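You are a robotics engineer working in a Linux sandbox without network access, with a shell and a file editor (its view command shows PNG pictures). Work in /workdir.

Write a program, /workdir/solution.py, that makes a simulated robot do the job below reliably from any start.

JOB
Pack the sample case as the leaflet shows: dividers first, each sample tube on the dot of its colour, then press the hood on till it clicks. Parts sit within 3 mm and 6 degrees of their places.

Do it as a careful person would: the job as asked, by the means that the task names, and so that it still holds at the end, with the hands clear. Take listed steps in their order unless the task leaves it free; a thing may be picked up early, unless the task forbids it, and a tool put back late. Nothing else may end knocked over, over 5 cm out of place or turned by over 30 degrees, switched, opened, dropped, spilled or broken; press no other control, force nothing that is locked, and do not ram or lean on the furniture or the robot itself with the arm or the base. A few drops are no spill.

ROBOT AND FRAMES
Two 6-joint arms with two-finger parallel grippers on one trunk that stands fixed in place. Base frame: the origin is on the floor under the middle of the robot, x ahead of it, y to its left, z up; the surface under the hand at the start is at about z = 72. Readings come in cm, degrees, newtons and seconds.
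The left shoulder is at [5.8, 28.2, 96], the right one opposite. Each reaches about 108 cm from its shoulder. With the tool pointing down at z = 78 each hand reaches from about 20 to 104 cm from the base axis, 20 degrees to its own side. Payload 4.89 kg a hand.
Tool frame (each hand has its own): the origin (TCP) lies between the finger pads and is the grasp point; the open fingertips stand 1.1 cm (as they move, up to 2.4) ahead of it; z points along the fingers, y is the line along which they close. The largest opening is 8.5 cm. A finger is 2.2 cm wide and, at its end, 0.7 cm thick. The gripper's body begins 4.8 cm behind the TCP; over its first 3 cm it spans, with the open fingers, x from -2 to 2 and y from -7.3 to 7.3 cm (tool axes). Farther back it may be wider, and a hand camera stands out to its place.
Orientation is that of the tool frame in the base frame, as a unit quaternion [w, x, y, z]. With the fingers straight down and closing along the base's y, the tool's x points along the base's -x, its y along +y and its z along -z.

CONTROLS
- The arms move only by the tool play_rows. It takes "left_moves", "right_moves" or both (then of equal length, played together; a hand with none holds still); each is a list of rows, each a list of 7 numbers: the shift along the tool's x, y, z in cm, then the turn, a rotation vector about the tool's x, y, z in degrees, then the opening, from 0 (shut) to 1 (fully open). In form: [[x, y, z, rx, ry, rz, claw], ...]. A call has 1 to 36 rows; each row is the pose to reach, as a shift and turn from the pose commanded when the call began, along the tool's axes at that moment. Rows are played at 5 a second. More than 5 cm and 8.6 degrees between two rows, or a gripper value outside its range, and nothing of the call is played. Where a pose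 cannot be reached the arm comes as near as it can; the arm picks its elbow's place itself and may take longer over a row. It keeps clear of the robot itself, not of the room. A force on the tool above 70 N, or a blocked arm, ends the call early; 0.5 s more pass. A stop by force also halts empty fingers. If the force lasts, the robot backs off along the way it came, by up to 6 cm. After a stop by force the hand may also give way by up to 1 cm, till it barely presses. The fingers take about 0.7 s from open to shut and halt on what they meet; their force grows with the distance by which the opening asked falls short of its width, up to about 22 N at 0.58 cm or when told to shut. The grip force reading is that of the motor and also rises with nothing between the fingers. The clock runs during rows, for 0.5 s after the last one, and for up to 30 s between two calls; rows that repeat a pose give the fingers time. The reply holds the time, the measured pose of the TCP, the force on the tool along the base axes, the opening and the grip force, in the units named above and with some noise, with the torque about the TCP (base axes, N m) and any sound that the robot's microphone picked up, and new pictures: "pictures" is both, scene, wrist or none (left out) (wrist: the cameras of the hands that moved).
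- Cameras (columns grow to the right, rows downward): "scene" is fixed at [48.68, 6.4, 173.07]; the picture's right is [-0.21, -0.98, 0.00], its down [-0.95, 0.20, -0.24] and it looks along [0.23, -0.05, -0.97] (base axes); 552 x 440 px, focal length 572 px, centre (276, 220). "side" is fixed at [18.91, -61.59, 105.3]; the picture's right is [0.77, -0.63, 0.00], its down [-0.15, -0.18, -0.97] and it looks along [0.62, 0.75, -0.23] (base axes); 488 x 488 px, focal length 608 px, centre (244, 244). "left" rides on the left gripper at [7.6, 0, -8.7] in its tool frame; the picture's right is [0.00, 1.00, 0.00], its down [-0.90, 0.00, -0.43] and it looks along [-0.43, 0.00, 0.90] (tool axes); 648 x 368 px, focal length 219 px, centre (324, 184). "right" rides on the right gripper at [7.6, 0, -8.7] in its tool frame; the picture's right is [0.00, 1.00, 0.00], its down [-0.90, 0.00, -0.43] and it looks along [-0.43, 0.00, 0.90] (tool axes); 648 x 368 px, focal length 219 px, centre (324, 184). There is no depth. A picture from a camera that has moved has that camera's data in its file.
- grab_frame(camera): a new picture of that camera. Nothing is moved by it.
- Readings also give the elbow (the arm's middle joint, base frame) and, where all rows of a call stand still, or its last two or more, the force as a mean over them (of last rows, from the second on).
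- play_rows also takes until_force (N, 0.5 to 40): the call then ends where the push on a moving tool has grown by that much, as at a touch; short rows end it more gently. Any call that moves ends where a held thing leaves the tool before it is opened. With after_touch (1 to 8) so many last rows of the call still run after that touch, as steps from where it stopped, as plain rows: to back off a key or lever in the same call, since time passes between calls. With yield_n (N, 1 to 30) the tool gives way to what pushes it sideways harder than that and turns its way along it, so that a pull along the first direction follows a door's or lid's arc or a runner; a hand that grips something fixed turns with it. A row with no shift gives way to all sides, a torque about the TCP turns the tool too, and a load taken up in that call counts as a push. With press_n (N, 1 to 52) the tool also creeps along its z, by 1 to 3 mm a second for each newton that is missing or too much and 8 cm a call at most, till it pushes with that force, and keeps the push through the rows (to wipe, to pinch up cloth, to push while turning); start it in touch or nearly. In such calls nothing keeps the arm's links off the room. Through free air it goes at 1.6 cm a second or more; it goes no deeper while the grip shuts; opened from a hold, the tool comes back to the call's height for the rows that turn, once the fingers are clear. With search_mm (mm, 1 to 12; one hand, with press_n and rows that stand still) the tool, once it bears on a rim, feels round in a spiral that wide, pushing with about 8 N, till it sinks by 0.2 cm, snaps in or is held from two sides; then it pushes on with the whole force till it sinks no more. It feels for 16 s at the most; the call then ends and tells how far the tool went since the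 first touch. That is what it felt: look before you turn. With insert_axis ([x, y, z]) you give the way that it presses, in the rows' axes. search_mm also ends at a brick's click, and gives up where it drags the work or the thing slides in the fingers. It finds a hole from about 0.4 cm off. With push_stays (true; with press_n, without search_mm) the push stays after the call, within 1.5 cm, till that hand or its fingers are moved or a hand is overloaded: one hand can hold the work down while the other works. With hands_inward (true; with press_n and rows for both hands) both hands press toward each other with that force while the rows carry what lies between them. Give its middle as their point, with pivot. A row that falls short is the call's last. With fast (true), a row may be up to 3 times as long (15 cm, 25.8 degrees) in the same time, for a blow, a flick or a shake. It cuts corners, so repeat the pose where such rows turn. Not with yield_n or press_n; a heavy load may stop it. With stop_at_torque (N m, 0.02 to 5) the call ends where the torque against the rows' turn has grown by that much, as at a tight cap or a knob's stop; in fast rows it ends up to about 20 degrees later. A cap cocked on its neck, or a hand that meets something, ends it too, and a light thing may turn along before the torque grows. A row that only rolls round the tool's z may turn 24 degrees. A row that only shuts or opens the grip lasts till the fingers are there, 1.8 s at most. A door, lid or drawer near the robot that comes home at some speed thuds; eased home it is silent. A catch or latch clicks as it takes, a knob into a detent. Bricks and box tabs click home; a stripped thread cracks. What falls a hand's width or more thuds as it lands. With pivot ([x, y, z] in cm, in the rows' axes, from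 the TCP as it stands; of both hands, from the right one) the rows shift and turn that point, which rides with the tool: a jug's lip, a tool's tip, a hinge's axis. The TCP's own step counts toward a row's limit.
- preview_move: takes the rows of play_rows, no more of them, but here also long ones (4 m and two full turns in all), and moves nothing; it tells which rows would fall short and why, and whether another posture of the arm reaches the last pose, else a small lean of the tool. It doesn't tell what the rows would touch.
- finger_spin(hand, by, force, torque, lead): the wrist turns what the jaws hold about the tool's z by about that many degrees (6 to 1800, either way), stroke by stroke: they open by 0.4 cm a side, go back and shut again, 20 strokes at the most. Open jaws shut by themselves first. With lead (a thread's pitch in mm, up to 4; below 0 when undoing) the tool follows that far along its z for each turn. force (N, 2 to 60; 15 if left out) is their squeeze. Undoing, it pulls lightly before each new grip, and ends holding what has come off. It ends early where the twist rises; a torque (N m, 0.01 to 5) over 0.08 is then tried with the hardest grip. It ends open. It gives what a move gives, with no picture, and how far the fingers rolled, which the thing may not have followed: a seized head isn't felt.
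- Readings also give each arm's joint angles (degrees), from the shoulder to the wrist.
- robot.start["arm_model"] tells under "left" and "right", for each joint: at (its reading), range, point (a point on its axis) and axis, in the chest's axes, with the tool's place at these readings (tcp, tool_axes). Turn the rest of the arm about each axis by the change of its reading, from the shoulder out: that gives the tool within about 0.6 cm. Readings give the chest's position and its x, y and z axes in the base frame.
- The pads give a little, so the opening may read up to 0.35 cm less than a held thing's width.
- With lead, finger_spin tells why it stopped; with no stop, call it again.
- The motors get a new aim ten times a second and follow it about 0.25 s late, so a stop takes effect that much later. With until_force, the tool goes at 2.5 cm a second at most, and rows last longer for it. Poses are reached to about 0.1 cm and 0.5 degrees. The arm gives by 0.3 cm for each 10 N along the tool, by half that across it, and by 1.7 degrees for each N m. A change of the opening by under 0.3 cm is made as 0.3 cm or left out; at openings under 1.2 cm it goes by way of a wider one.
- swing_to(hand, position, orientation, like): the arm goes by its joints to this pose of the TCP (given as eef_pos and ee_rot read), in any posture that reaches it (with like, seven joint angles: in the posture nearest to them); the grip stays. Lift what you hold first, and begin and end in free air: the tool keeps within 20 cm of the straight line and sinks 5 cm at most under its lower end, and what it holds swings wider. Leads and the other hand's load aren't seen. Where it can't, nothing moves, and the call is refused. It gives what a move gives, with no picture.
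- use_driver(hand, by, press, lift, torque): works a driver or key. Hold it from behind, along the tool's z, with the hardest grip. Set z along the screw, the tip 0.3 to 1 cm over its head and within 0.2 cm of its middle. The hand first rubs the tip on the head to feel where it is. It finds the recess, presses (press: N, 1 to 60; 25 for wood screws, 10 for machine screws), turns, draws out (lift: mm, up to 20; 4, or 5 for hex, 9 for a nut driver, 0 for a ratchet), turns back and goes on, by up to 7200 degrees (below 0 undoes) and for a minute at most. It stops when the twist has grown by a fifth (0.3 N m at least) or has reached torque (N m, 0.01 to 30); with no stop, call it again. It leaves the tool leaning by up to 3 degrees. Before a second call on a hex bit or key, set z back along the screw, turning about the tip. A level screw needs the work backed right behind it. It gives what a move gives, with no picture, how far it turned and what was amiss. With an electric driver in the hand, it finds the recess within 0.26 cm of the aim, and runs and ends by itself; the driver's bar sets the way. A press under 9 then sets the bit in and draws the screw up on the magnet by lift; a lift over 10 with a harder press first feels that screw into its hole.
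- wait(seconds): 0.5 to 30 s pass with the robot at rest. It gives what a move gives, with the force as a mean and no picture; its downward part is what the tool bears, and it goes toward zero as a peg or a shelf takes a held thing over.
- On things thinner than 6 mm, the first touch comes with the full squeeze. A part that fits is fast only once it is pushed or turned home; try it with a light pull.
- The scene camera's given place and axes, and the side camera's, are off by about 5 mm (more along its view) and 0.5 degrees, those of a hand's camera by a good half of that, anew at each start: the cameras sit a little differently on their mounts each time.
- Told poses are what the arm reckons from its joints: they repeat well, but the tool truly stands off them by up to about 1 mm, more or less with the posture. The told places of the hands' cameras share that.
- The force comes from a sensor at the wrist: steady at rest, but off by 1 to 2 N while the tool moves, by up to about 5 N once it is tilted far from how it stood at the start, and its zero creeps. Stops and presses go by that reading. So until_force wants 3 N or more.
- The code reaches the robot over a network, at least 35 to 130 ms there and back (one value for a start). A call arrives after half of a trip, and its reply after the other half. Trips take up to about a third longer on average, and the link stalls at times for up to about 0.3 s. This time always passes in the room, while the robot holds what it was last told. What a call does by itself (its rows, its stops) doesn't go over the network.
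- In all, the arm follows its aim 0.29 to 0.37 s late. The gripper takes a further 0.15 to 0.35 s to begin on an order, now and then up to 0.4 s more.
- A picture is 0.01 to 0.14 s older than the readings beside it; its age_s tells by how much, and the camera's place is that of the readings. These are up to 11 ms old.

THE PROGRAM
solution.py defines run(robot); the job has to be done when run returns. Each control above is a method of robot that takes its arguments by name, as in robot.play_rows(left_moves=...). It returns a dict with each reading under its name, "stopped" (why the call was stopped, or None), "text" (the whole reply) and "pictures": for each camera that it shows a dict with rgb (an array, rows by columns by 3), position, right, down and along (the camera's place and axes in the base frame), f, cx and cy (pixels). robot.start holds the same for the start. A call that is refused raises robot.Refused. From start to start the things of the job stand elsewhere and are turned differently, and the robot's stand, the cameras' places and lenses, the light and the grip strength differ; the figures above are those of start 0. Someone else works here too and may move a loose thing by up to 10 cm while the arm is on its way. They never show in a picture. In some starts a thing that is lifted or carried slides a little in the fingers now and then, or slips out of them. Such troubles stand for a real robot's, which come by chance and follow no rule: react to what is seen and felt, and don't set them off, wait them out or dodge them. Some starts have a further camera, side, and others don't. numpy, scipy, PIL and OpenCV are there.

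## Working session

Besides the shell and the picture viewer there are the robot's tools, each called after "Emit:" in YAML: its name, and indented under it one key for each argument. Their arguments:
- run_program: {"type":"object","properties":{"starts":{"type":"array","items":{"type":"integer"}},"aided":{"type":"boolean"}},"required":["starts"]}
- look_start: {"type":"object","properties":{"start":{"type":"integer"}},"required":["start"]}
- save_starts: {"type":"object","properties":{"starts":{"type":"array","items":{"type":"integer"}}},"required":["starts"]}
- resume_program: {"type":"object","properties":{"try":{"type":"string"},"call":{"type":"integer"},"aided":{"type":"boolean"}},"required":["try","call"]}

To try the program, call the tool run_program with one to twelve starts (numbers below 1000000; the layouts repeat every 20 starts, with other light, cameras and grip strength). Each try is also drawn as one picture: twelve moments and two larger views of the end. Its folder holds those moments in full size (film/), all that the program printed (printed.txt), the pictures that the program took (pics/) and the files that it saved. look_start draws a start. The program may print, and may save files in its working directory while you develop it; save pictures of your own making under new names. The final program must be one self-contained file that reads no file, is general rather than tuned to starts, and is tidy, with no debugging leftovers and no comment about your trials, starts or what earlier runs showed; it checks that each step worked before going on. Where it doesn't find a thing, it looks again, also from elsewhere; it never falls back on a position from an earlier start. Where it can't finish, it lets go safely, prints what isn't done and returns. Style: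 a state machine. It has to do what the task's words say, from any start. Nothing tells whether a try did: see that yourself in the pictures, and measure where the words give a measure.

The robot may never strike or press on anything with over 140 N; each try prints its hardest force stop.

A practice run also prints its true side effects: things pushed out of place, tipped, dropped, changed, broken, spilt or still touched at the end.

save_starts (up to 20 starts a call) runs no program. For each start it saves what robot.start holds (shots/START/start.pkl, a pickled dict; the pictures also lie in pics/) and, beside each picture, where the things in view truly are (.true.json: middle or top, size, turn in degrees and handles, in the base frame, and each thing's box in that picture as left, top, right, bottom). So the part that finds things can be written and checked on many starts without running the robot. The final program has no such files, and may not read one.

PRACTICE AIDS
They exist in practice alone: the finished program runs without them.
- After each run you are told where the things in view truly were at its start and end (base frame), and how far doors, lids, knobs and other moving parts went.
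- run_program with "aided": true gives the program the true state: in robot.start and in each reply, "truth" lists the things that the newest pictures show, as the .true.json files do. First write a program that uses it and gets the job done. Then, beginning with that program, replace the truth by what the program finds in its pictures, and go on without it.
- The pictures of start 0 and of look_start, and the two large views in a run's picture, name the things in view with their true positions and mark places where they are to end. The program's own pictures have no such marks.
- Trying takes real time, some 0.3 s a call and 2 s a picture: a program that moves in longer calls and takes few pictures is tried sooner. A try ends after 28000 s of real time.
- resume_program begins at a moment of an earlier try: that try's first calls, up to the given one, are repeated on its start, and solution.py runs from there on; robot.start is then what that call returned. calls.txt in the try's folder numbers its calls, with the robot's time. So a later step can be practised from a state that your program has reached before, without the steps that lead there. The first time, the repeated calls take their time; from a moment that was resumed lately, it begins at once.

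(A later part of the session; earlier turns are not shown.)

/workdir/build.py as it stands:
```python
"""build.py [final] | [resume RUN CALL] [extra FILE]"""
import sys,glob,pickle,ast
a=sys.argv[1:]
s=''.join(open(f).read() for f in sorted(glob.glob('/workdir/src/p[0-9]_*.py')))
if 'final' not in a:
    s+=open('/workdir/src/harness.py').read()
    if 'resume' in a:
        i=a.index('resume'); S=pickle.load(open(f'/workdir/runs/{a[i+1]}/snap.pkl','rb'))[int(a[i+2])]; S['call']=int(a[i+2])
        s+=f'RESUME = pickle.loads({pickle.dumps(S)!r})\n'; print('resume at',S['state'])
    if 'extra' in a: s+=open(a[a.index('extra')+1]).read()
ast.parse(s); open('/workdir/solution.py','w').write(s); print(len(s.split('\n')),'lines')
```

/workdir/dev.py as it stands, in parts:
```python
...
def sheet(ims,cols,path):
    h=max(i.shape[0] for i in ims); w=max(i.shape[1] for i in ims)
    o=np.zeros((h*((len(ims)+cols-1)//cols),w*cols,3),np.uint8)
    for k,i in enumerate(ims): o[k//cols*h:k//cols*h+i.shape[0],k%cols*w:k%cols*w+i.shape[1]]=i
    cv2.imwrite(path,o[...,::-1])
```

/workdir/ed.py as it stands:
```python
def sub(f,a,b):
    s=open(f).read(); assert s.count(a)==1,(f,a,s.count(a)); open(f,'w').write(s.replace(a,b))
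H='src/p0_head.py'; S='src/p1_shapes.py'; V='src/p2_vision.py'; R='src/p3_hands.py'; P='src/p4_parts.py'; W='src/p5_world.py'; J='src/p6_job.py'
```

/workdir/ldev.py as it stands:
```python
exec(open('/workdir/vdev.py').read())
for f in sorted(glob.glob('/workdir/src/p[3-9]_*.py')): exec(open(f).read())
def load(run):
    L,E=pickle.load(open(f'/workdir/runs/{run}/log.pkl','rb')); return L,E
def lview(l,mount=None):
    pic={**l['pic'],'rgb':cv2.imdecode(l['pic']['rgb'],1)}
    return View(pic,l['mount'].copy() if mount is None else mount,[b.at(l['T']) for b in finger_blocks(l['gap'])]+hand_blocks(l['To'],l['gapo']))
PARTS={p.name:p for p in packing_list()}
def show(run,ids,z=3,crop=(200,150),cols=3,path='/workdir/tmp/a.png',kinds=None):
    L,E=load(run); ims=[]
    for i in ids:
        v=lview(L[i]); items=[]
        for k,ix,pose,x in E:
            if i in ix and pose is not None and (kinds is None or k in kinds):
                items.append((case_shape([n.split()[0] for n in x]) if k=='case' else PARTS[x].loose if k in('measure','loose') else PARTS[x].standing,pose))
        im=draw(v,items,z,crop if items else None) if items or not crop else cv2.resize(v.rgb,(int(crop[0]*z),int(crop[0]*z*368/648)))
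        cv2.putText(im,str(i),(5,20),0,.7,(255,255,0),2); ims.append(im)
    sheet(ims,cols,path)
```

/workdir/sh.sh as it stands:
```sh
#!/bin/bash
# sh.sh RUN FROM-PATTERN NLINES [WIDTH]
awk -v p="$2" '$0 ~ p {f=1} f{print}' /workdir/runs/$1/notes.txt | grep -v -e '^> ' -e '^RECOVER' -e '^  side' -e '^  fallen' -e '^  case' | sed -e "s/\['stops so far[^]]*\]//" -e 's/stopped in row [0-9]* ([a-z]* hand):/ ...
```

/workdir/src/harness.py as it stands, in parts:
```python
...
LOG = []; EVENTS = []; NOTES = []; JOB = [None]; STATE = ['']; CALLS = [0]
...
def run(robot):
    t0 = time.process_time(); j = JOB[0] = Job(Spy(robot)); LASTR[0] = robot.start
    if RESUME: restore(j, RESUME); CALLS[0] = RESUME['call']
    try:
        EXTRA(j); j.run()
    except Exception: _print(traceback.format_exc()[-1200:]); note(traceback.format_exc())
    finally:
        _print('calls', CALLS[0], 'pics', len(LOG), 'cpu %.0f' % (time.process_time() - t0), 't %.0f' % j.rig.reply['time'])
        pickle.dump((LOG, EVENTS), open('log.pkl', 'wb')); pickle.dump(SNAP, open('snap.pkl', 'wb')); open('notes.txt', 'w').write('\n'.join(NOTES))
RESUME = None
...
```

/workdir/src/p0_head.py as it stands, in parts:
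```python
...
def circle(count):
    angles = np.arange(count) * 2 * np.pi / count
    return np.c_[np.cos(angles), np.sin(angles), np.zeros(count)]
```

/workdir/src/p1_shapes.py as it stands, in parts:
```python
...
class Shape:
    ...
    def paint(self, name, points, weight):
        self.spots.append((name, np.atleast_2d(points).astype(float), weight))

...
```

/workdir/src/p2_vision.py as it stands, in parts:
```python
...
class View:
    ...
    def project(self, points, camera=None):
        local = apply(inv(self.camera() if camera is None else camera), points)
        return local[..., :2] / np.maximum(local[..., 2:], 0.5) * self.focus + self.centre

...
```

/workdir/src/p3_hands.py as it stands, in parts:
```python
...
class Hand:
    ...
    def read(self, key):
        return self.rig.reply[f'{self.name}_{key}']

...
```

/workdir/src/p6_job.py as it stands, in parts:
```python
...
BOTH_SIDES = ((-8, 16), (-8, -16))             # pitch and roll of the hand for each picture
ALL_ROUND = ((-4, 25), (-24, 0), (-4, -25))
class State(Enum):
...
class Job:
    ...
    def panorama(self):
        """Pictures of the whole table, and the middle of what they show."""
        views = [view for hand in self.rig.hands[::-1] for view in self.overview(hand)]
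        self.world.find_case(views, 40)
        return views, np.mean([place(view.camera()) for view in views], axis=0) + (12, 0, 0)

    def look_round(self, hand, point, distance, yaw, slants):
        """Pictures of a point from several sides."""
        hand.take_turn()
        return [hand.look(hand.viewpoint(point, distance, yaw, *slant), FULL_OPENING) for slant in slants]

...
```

Emit:
run_program:
  starts: [150,151,152,153,154,155,156,157,158,159]
  aided: true

```text
start 150: the program ran to its end; ended at 716 s after 343 calls; force stops 0; side effects: none; picture: runs/035_start150/film.png
truly, at the start (base frame, cm): sample case middle [60.4, 9.5, 73.5], turned 145.0 degrees; long divider middle [65.0, -7.0, 73.7], turned 10.0 degrees; short divider middle [66.6, -15.9, 73.7], turned 10.0 degrees; short divider middle [66.1, -12.9, 73.7], turned 10.0 degrees; short divider middle [65.5, -10.0, 73.7], turned 10.0 degrees; sample tube middle [84.0, 23.6, 75.3], turned 21.0 degrees; sample tube middle [70.9, 31.4, 75.3], turned 154.0 degrees; sample tube middle [53.2, 24.0, 75.3], turned 139.0 degrees; sample tube middle [70.8, 25.1, 75.3], turned -7.0 degrees; sample tube middle [85.6, 39.0, 75.3], turned -156.0 degrees; sample tube middle [77.3, 23.7, 75.3], turned -124.0 degrees; sample tube middle [59.3, 40.1, 75.3], turned 55.0 degrees; sample tube middle [59.7, 24.2, 75.3], turned -165.0 degrees; case hood middle [80.8, 10.1, 76.1], turned -98.0 degrees; thumb nut middle [67.0, 40.7, 72.8], turned 0.0 degrees; divider rack middle [65.8, -11.5, 72.6], turned 10.0 degrees
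truly, at the end (base frame, cm): sample case middle [60.4, 9.5, 73.5], turned 145.0 degrees; long divider middle [60.4, 9.5, 73.7], turned -35.0 degrees; short divider middle [63.9, 7.1, 73.7], turned 55.0 degrees; short divider middle [56.9, 11.9, 73.7], turned 55.0 degrees; short divider middle [60.3, 9.5, 73.7], turned 55.0 degrees; sample tube middle [64.4, 4.1, 75.8], turned 2.0 degrees; sample tube middle [60.9, 6.5, 75.8], turned 134.0 degrees; sample tube middle [57.4, 9.0, 75.8], turned 119.0 degrees; sample tube middle [54.0, 11.3, 75.8], turned -27.0 degrees; sample tube middle [66.8, 7.6, 75.8], turned 168.0 degrees; sample tube middle [63.3, 9.9, 75.8], turned -159.0 degrees; sample tube middle [59.8, 12.2, 75.8], turned 5.0 degrees; sample tube middle [56.4, 14.8, 75.8], turned 160.0 degrees; case hood middle [60.4, 9.5, 77.7], turned -35.0 degrees; duster middle [65.2, -55.9, 73.7], its own corners [[69.1, -46.8, 72.1], [64.3, -54.4, 72.0], [69.0, -57.9, 74.8], [68.3, -53.0, 72.2]], 29% lying open; thumb nut middle [67.0, 40.7, 72.8], turned 0.0 degrees
The case is packed and shut.
calls 343 pics 144 cpu 50 t 716

start 151: the program ran to its end; ended at 816 s after 393 calls; force stops 0; side effects: none; picture: runs/035_start151/film.png
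truly, at the start (base frame, cm): sample case middle [67.0, -1.7, 73.5], turned -90.0 degrees; long divider middle [73.5, -15.9, 73.7], turned -1.0 degrees; short divider middle [73.4, -24.9, 73.7], turned -1.0 degrees; short divider middle [73.4, -21.9, 73.7], turned -1.0 degrees; short divider middle [73.5, -18.9, 73.7], turned -1.0 degrees; sample tube middle [94.3, 25.5, 75.3], turned 35.0 degrees; sample tube middle [83.3, 23.5, 75.3], turned -1.0 degrees; sample tube middle [82.9, 14.0, 75.3], turned -82.0 degrees; sample tube middle [53.0, 13.8, 75.3], turned -59.0 degrees; sample tube middle [67.0, 21.3, 75.3], turned -96.0 degrees; sample tube middle [68.8, 13.2, 75.3], turned -124.0 degrees; sample tube middle [75.8, 24.2, 75.3], turned 68.0 degrees; sample tube middle [57.1, -2.7, 75.3], turned -12.0 degrees; case hood middle [84.1, -0.8, 76.1], turned -97.0 degrees; thumb nut middle [67.0, 30.7, 72.8], turned 0.0 degrees; divider rack middle [73.5, -20.4, 72.6], turned -1.0 degrees
truly, at the end (base frame, cm): sample case middle [67.0, -1.7, 73.5], turned -90.0 degrees; long divider middle [67.0, -1.7, 73.7], turned 90.0 degrees; short divider middle [66.9, 2.5, 73.7], turned 0.0 degrees; short divider middle [67.0, -5.9, 73.7], turned 0.0 degrees; short divider middle [67.0, -1.7, 73.7], turned 0.0 degrees; sample tube middle [69.0, 4.6, 75.8], turned 20.0 degrees; sample tube middle [69.1, 0.4, 75.8], turned -4.0 degrees; sample tube middle [69.0, -3.8, 75.8], turned -66.0 degrees; sample tube middle [69.0, -8.0, 75.8], turned -43.0 degrees; sample tube middle [64.7, 4.6, 75.8], turned -114.0 degrees; sample tube middle [64.9, 0.4, 75.8], turned -109.0 degrees; sample tube middle [64.8, -3.9, 75.8], turned 68.0 degrees; sample tube middle [64.9,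 -8.0, 75.8], turned -12.0 degrees; case hood middle [67.0, -1.7, 77.7], turned -90.0 degrees; duster middle [65.2, -65.9, 73.7], its own corners [[69.1, -56.8, 72.1], [64.3, -64.4, 72.0], [69.0, -67.9, 74.8], [68.3, -63.0, 72.2]], 29% lying open; thumb nut middle [67.0, 30.7, 72.8], turned 0.0 degrees
carry third short divider: it slipped out of the fingers
carry white tube: it slipped out of the fingers
pick hood: it is no longer there
The case is packed and shut.
calls 393 pics 169 cpu 79 t 816

start 152: the program ran to its end; ended at 702 s after 347 calls; force stops 0; side effects: none; picture: runs/035_start152/film.png
truly, at the start (base frame, cm): sample case middle [54.1, 0.9, 73.5], turned 1.0 degrees; long divider middle [60.0, -9.7, 73.7], turned 16.0 degrees; short divider middle [62.5, -18.3, 73.7], turned 16.0 degrees; short divider middle [61.7, -15.4, 73.7], turned 16.0 degrees; short divider middle [60.8, -12.5, 73.7], turned 16.0 degrees; sample tube middle [69.6, 20.3, 75.3], turned -49.0 degrees; sample tube middle [67.7, 29.5, 75.3], turned -78.0 degrees; sample tube middle [82.9, 18.2, 75.3], turned -77.0 degrees; sample tube middle [58.9, 27.3, 75.3], turned 35.0 degrees; sample tube middle [58.9, 16.8, 75.3], turned -119.0 degrees; sample tube middle [87.2, 38.2, 75.3], turned -175.0 degrees; sample tube middle [80.6, 24.6, 75.3], turned -9.0 degrees; sample tube middle [68.3, 1.5, 75.3], turned 180.0 degrees; case hood middle [81.4, 3.8, 76.1], turned -95.0 degrees; divider rack middle [61.3, -14.0, 72.6], turned 16.0 degrees; thumb nut middle [67.0, 35.7, 72.8], turned 0.0 degrees
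truly, at the end (base frame, cm): sample case middle [54.1, 0.7, 73.5], turned 1.0 degrees; long divider middle [54.1, 0.8, 73.7], turned 1.0 degrees; short divider middle [49.9, 0.7, 73.7], turned 91.0 degrees; short divider middle [58.3, 0.8, 73.7], turned 91.0 degrees; short divider middle [54.1, 0.7, 73.7], turned 91.0 degrees; sample tube middle [47.7, 2.8, 75.8], turned -79.0 degrees; sample tube middle [52.0, 3.0, 75.8], turned -103.0 degrees; sample tube middle [56.1, 3.0, 75.8], turned -93.0 degrees; sample tube middle [60.2, 3.1, 75.8], turned 8.0 degrees; sample tube middle [47.9, -1.3, 75.8], turned -100.0 degrees; sample tube middle [52.1, -1.2, 75.8], turned -168.0 degrees; sample tube middle [56.1, -1.2, 75.8], turned -9.0 degrees; sample tube middle [60.5, -1.1, 75.8], turned -145.0 degrees; case hood middle [54.1, 0.7, 77.7], turned 1.0 degrees; duster middle [65.2, -60.9, 73.7], its own corners [[69.1, -51.8, 72.1], [64.3, -59.4, 72.0], [69.0, -62.9, 74.8], [68.3, -58.0, 72.2]], 29% lying open; thumb nut middle [67.0, 35.7, 72.8], turned 0.0 degrees
The case is packed and shut.
calls 347 pics 144 cpu 41 t 702

start 153: the program ran to its end; ended at 693 s after 355 calls; force stops 0; side effects: none; picture: runs/035_start153/film.png
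truly, at the start (base frame, cm): sample case middle [69.4, -0.1, 73.5], turned -94.0 degrees; long divider middle [65.9, -16.7, 73.7], turned 9.0 degrees; short divider middle [67.3, -25.6, 73.7], turned 9.0 degrees; short divider middle [66.8, -22.7, 73.7], turned 9.0 degrees; short divider middle [66.3, -19.7, 73.7], turned 9.0 degrees; sample tube middle [69.2, 12.9, 75.3], turned 12.0 degrees; sample tube middle [77.3, 17.1, 75.3], turned 77.0 degrees; sample tube middle [77.1, 23.2, 75.3], turned 159.0 degrees; sample tube middle [54.8, 28.2, 75.3], turned -14.0 degrees; sample tube middle [46.7, 6.4, 75.3], turned -138.0 degrees; sample tube middle [55.9, 10.8, 75.3], turned -125.0 degrees; sample tube middle [71.1, 21.7, 75.3], turned -78.0 degrees; sample tube middle [63.6, 21.4, 75.3], turned 103.0 degrees; case hood middle [82.1, -0.5, 76.1], turned -95.0 degrees; divider rack middle [66.6, -21.2, 72.6], turned 9.0 degrees; thumb nut middle [67.0, 30.7, 72.8], turned 0.0 degrees
truly, at the end (base frame, cm): sample case middle [69.4, -0.1, 73.5], turned -94.0 degrees; long divider middle [69.4, -0.1, 73.7], turned 86.0 degrees; short divider middle [69.7, 4.1, 73.7], turned -4.0 degrees; short divider middle [69.1, -4.3, 73.7], turned -4.0 degrees; short divider middle [69.4, -0.1, 73.7], turned -4.0 degrees; sample tube middle [72.0, 6.0, 75.8], turned 8.0 degrees; sample tube middle [71.6, 1.8, 75.8], turned 77.0 degrees; sample tube middle [71.4, -2.3, 75.8], turned 154.0 degrees; sample tube middle [71.1, -6.6, 75.8], turned -19.0 degrees; sample tube middle [67.9, 6.3, 75.8], turned -112.0 degrees; sample tube middle [67.3, 2.2, 75.8], turned -114.0 degrees; sample tube middle [67.2, -2.1, 75.8], turned -83.0 degrees; sample tube middle [66.8, -6.2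, 75.8], turned 68.0 degrees; case hood middle [69.4, -0.1, 77.7], turned -94.0 degrees; duster middle [65.2, -65.9, 73.7], its own corners [[69.1, -56.8, 72.1], [64.3, -64.4, 72.0], [69.0, -67.9, 74.8], [68.3, -63.0, 72.2]], 29% lying open; thumb nut middle [67.0, 30.7, 72.8], turned 0.0 degrees
The case is packed and shut.
calls 355 pics 150 cpu 45 t 693

start 154: the program ran to its end; ended at 764 s after 370 calls; force stops 0; side effects: none; picture: runs/035_start154/film.png
truly, at the start (base frame, cm): sample case middle [68.0, 7.7, 73.5], turned -97.0 degrees; long divider middle [70.5, -9.5, 73.7], turned -10.0 degrees; short divider middle [69.0, -18.3, 73.7], turned -10.0 degrees; short divider middle [69.5, -15.4, 73.7], turned -10.0 degrees; short divider middle [70.0, -12.4, 73.7], turned -10.0 degrees; sample tube middle [51.7, 20.0, 75.3], turned -170.0 degrees; sample tube middle [55.3, 38.0, 75.3], turned -132.0 degrees; sample tube middle [78.4, 26.6, 75.3], turned 36.0 degrees; sample tube middle [61.6, 23.9, 75.3], turned 127.0 degrees; sample tube middle [87.0, 39.4, 75.3], turned 101.0 degrees; sample tube middle [78.9, 18.0, 75.3], turned 14.0 degrees; sample tube middle [67.8, 30.6, 75.3], turned 163.0 degrees; sample tube middle [58.1, 13.7, 75.3], turned -13.0 degrees; case hood middle [82.6, 4.2, 76.1], turned -93.0 degrees; thumb nut middle [67.0, 35.7, 72.8], turned 0.0 degrees; divider rack middle [69.7, -13.9, 72.6], turned -10.0 degrees
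truly, at the end (base frame, cm): sample case middle [68.0, 7.6, 73.5], turned -97.0 degrees; long divider middle [68.0, 7.6, 73.7], turned 83.0 degrees; short divider middle [68.5, 11.8, 73.7], turned -7.0 degrees; short divider middle [67.4, 3.5, 73.7], turned -6.0 degrees; short divider middle [68.0, 7.7, 73.7], turned -7.0 degrees; sample tube middle [70.7, 13.7, 75.8], turned -162.0 degrees; sample tube middle [70.2, 9.5, 75.8], turned -153.0 degrees; sample tube middle [69.8, 5.4, 75.8], turned 172.0 degrees; sample tube middle [69.3, 1.1, 75.8], turned 121.0 degrees; sample tube middle [66.6, 14.2, 75.8], turned 79.0 degrees; sample tube middle [66.1, 10.0, 75.8], turned 22.0 degrees; sample tube middle [65.6, 5.8, 75.8], turned 152.0 degrees; sample tube middle [65.1, 1.7, 75.8], turned -20.0 degrees; case hood middle [68.0, 7.6, 77.7], turned -97.0 degrees; duster middle [65.2, -60.9, 73.7], its own corners [[69.1, -51.8, 72.1], [64.3, -59.4, 72.0], [69.0, -62.9, 74.8], [68.3, -58.0, 72.2]], 29% lying open; thumb nut middle [67.0, 35.7, 72.8], turned 0.0 degrees
carry yellow tube: it slipped out of the fingers
The case is packed and shut.
calls 370 pics 155 cpu 56 t 764

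start 155: the program ran to its end; ended at 686 s after 348 calls; force stops 0; side effects: none; picture: runs/035_start155/film.png
truly, at the start (base frame, cm): sample case middle [59.6, -0.1, 73.5], turned 28.0 degrees; long divider middle [59.6, -17.3, 73.7], turned 32.0 degrees; short divider middle [64.3, -24.9, 73.7], turned 32.0 degrees; short divider middle [62.7, -22.4, 73.7], turned 32.0 degrees; short divider middle [61.1, -19.8, 73.7], turned 32.0 degrees; sample tube middle [87.4, 20.4, 75.3], turned -68.0 degrees; sample tube middle [78.7, 21.9, 75.3], turned -99.0 degrees; sample tube middle [59.2, 13.5, 75.3], turned -175.0 degrees; sample tube middle [67.5, 19.8, 75.3], turned -171.0 degrees; sample tube middle [89.1, 27.8, 75.3], turned -176.0 degrees; sample tube middle [79.4, 12.7, 75.3], turned 13.0 degrees; sample tube middle [48.5, 16.3, 75.3], turned -5.0 degrees; sample tube middle [65.9, 13.7, 75.3], turned -6.0 degrees; case hood middle [84.9, -1.4, 76.1], turned -88.0 degrees; thumb nut middle [67.0, 30.7, 72.8], turned 0.0 degrees; small spring middle [75.4, 37.5, 73.0], turned 0.0 degrees
truly, at the end (base frame, cm): sample case middle [59.5, -0.2, 73.5], turned 29.0 degrees; long divider middle [59.5, -0.2, 73.7], turned 29.0 degrees; short divider middle [55.9, -2.3, 73.7], turned -61.0 degrees; short divider middle [63.2, 1.8, 73.7], turned -61.0 degrees; short divider middle [59.5, -0.3, 73.7], turned -61.0 degrees; sample tube middle [53.0, -1.4, 75.8], turned -98.0 degrees; sample tube middle [56.6, 0.6, 75.8], turned -101.0 degrees; sample tube middle [60.4, 2.6, 75.8], turned -161.0 degrees; sample tube middle [64.0, 4.7, 75.8], turned -156.0 degrees; sample tube middle [55.0, -5.3, 75.8], turned 152.0 degrees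; sample tube middle [58.7, -3.2, 75.8], turned -33.0 degrees; sample tube middle [62.4, -1.1, 75.8], turned -50.0 degrees; sample tube middle [66.0, 1.0, 75.8], turned -22.0 degrees; case hood middle [59.5, -0.2, 77.7], turned -151.0 degrees; duster middle [65.2, -65.9, 73.7], its own corners [[69.1, -56.8, 72.1], [64.3, -64.4, 72.0], [69.0, -67.9, 74.8], [68.3, -63.0, 72.2]], 29% lying open; thumb nut middle [67.0, 30.7, 72.8], turned 0.0 degrees
The case is packed and shut.
calls 348 pics 144 cpu 45 t 686

start 156: the program ran to its end; ended at 962 s after 442 calls; force stops 0; side effects: none; picture: runs/035_start156/film.png
truly, at the start (base frame, cm): sample case middle [58.9, 7.5, 73.5], turned 86.0 degrees; long divider middle [48.5, -9.9, 73.7], turned -4.0 degrees; short divider middle [47.9, -18.9, 73.7], turned -4.0 degrees; short divider middle [48.1, -15.9, 73.7], turned -4.0 degrees; short divider middle [48.3, -12.9, 73.7], turned -4.0 degrees; sample tube middle [63.8, 22.9, 75.3], turned 53.0 degrees; sample tube middle [56.6, 25.5, 75.3], turned 24.0 degrees; sample tube middle [74.6, 20.8, 75.3], turned 96.0 degrees; sample tube middle [45.3, 13.0, 75.3], turned 40.0 degrees; sample tube middle [75.6, 27.0, 75.3], turned 72.0 degrees; sample tube middle [78.0, 34.4, 75.3], turned 92.0 degrees; sample tube middle [43.0, 21.2, 75.3], turned -158.0 degrees; sample tube middle [41.9, 36.1, 75.3], turned -44.0 degrees; case hood middle [74.0, 3.9, 76.1], turned -81.0 degrees; loose plunger middle [69.6, 42.4, 73.5], turned -90.0 degrees; loose plunger middle [69.6, 38.8, 73.5], turned -90.0 degrees
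truly, at the end (base frame, cm): sample case middle [58.9, 7.2, 73.5], turned 86.0 degrees; long divider middle [58.9, 7.2, 73.7], turned 86.0 degrees; short divider middle [58.6, 3.0, 73.7], turned -4.0 degrees; short divider middle [59.2, 11.4, 73.7], turned -4.0 degrees; short divider middle [58.9, 7.2, 73.7], turned -4.0 degrees; sample tube middle [56.3, 1.1, 75.8], turned 19.0 degrees; sample tube middle [56.6, 5.3, 75.8], turned 19.0 degrees; sample tube middle [57.0, 9.5, 75.8], turned 93.0 degrees; sample tube middle [57.3, 13.6, 75.8], turned 51.0 degrees; sample tube middle [60.5, 0.7, 75.8], turned 73.0 degrees; sample tube middle [60.7, 5.0, 75.8], turned 88.0 degrees; sample tube middle [61.2, 9.1, 75.8], turned -145.0 degrees; sample tube middle [61.5, 13.3, 75.8], turned -78.0 degrees; case hood middle [58.9, 7.2, 77.7], turned -94.0 degrees; duster middle [55.2, -60.9, 73.7], its own corners [[59.1, -51.8, 72.1], [54.3, -59.4, 72.0], [59.0, -62.9, 74.8], [58.3, -58.0, 72.2]], 29% lying open; thumb nut middle [57.0, 35.7, 72.8], turned 0.0 degrees
carry second short divider: it slipped out of the fingers
carry third short divider: it slipped out of the fingers
locate hood: it is not where it was
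seek hood: it is nowhere in sight
locate hood: it is not where it was
seek hood: it is nowhere in sight
seek hood: it is nowhere in sight
locate hood: it is not where it was
The case is packed and shut.
calls 442 pics 207 cpu 131 t 962

start 157: the program ran to its end; ended at 714 s after 363 calls; force stops 0; side effects: none; picture: runs/035_start157/film.png
truly, at the start (base frame, cm): sample case middle [68.9, 12.8, 73.5], turned -88.0 degrees; long divider middle [70.7, -4.3, 73.7], turned -11.0 degrees; short divider middle [69.0, -13.1, 73.7], turned -11.0 degrees; short divider middle [69.6, -10.2, 73.7], turned -11.0 degrees; short divider middle [70.1, -7.2, 73.7], turned -11.0 degrees; sample tube middle [57.0, 9.6, 75.3], turned 113.0 degrees; sample tube middle [57.4, 44.2, 75.3], turned -38.0 degrees; sample tube middle [85.1, 22.4, 75.3], turned -91.0 degrees; sample tube middle [69.3, 26.9, 75.3], turned 150.0 degrees; sample tube middle [87.6, 33.2, 75.3], turned 118.0 degrees; sample tube middle [49.8, 24.8, 75.3], turned -46.0 degrees; sample tube middle [65.5, 33.9, 75.3], turned 155.0 degrees; sample tube middle [57.3, 24.2, 75.3], turned 50.0 degrees; case hood middle [81.5, 9.7, 76.1], turned -90.0 degrees; thumb nut middle [67.0, 40.7, 72.8], turned 0.0 degrees; divider rack middle [69.8, -8.7, 72.6], turned -11.0 degrees
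truly, at the end (base frame, cm): sample case middle [68.9, 12.8, 73.5], turned -88.0 degrees; long divider middle [68.9, 12.8, 73.7], turned -88.0 degrees; short divider middle [68.7, 17.0, 73.7], turned 2.0 degrees; short divider middle [69.1, 8.6, 73.7], turned 2.0 degrees; short divider middle [68.9, 12.9, 73.7], turned 2.0 degrees; sample tube middle [70.9, 19.2, 75.8], turned 115.0 degrees; sample tube middle [70.9, 15.0, 75.8], turned -51.0 degrees; sample tube middle [71.1, 10.8, 75.8], turned -89.0 degrees; sample tube middle [71.3, 6.6, 75.8], turned 151.0 degrees; sample tube middle [66.6, 19.1, 75.8], turned 120.0 degrees; sample tube middle [66.7, 14.9, 75.8], turned -45.0 degrees; sample tube middle [66.9, 10.7, 75.8], turned 157.0 degrees; sample tube middle [67.0, 6.5, 75.8], turned 37.0 degrees; case hood middle [68.9, 12.8, 77.7], turned -88.0 degrees; duster middle [65.2, -55.9, 73.7], its own corners [[69.1, -46.8, 72.1], [64.3, -54.4, 72.0], [69.0, -57.9, 74.8], [68.3, -53.0, 72.2]], 29% lying open; thumb nut middle [67.0, 40.7, 72.8], turned 0.0 degrees
carry first short divider: it is not in the fingers
seek first short divider: it slipped out of the fingers
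The case is packed and shut.
calls 363 pics 154 cpu 43 t 714

start 158: the program ran to its end; ended at 692 s after 348 calls; force stops 0; side effects: none; picture: runs/035_start158/film.png
truly, at the start (base frame, cm): sample case middle [75.6, 0.8, 73.5], turned 31.0 degrees; long divider middle [77.5, -18.1, 73.7], turned 13.0 degrees; short divider middle [79.6, -26.9, 73.7], turned 13.0 degrees; short divider middle [78.9, -23.9, 73.7], turned 13.0 degrees; short divider middle [78.2, -21.0, 73.7], turned 13.0 degrees; sample tube middle [83.4, 14.0, 75.3], turned 138.0 degrees; sample tube middle [97.9, 32.3, 75.3], turned -89.0 degrees; sample tube middle [59.8, 13.6, 75.3], turned -169.0 degrees; sample tube middle [77.6, 23.2, 75.3], turned -98.0 degrees; sample tube middle [96.7, 12.7, 75.3], turned 140.0 degrees; sample tube middle [89.9, 13.9, 75.3], turned -91.0 degrees; sample tube middle [71.8, 14.7, 75.3], turned -31.0 degrees; sample tube middle [88.9, 23.3, 75.3], turned -117.0 degrees; case hood middle [93.5, -3.8, 76.1], turned 83.0 degrees; divider rack middle [78.5, -22.5, 72.6], turned 13.0 degrees; thumb nut middle [77.0, 30.7, 72.8], turned 0.0 degrees
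truly, at the end (base frame, cm): sample case middle [75.6, 0.7, 73.5], turned 32.0 degrees; long divider middle [75.6, 0.7, 73.7], turned 32.0 degrees; short divider middle [72.0, -1.6, 73.7], turned -58.0 degrees; short divider middle [79.2, 2.9, 73.7], turned -58.0 degrees; short divider middle [75.6, 0.7, 73.7], turned -58.0 degrees; sample tube middle [69.1, -0.9, 75.8], turned 124.0 degrees; sample tube middle [72.7, 1.3, 75.8], turned -102.0 degrees; sample tube middle [76.3, 3.6, 75.8], turned -151.0 degrees; sample tube middle [79.8, 5.8, 75.8], turned -96.0 degrees; sample tube middle [71.4, -4.6, 75.8], turned 126.0 degrees; sample tube middle [75.0, -2.2, 75.8], turned -104.0 degrees; sample tube middle [78.5, -0.2, 75.8], turned -74.0 degrees; sample tube middle [82.0, 2.2, 75.8], turned -130.0 degrees; case hood middle [75.6, 0.7, 77.7], turned 32.0 degrees; duster middle [75.2, -65.9, 73.7], its own corners [[79.1, -56.8, 72.1], [74.3, -64.4, 72.0], [79.0, -67.9, 74.8], [78.3, -63.0, 72.2]], 29% lying open
The case is packed and shut.
calls 348 pics 144 cpu 42 t 692

start 159: the program ran to its end; ended at 1445 s after 438 calls; force stops 0; side effects: none; picture: runs/035_start159/film.png
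truly, at the start (base frame, cm): sample case middle [74.5, 9.2, 73.5], turned -92.0 degrees; long divider middle [70.6, -4.3, 73.7], turned -1.0 degrees; short divider middle [70.4, -13.3, 73.7], turned -1.0 degrees; short divider middle [70.5, -10.3, 73.7], turned -1.0 degrees; short divider middle [70.5, -7.3, 73.7], turned -1.0 degrees; sample tube middle [87.8, 32.8, 75.3], turned 123.0 degrees; sample tube middle [55.7, 32.5, 75.3], turned -137.0 degrees; sample tube middle [91.2, 25.5, 75.3], turned -113.0 degrees; sample tube middle [70.5, 26.5, 75.3], turned 9.0 degrees; sample tube middle [90.2, 46.4, 75.3], turned -126.0 degrees; sample tube middle [77.4, 30.5, 75.3], turned 114.0 degrees; sample tube middle [59.8, 16.9, 75.3], turned 70.0 degrees; sample tube middle [58.4, 9.5, 75.3], turned -128.0 degrees; case hood middle [87.6, 7.2, 76.1], turned -93.0 degrees; divider rack middle [70.5, -8.8, 72.6], turned -1.0 degrees; thumb nut middle [72.0, 40.7, 72.8], turned 0.0 degrees
truly, at the end (base frame, cm): sample case middle [74.5, 9.2, 73.5], turned -92.0 degrees; long divider middle [74.5, 9.2, 73.7], turned -92.0 degrees; short divider middle [74.6, 13.4, 73.7], turned -2.0 degrees; short divider middle [74.3, 5.0, 73.7], turned -3.0 degrees; short divider middle [74.5, 9.2, 73.7], turned -3.0 degrees; sample tube middle [76.8, 15.4, 75.8], turned 105.0 degrees; sample tube middle [76.7, 11.2, 75.8], turned -139.0 degrees; sample tube middle [76.5, 7.1, 75.8], turned -116.0 degrees; sample tube middle [76.3, 2.8, 75.8], turned -17.0 degrees; sample tube middle [51.3, 55.1, 73.8], turned 120.0 degrees; sample tube middle [72.4, 11.4, 75.8], turned 110.0 degrees; sample tube middle [72.3, 7.1, 75.8], turned -58.0 degrees; sample tube middle [72.1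, 3.0, 75.8], turned -130.0 degrees; case hood middle [87.6, 7.2, 76.1], turned -93.0 degrees; duster middle [70.2, -55.9, 73.7], its own corners [[74.1, -46.8, 72.1], [69.3, -54.4, 72.0], [74.0, -57.9, 74.8], [73.3, -53.0, 72.2]], 29% lying open; thumb nut middle [72.0, 40.7, 72.8], turned 0.0 degrees
carry orange tube: it slipped out of the fingers
carry white tube: it slipped out of the fingers
locate white tube: the right hand finds no place to look from
locate white tube: it is not where it was
locate white tube: it is not where it was
locate white tube: it is not where it was
locate white tube: it is not where it was
locate white tube: it is not where it was
locate white tube: it is not where it was
locate white tube: it is not where it was
locate white tube: it is not where it was
Not done: white tube, hood
calls 438 pics 233 cpu 683 t 1445
```

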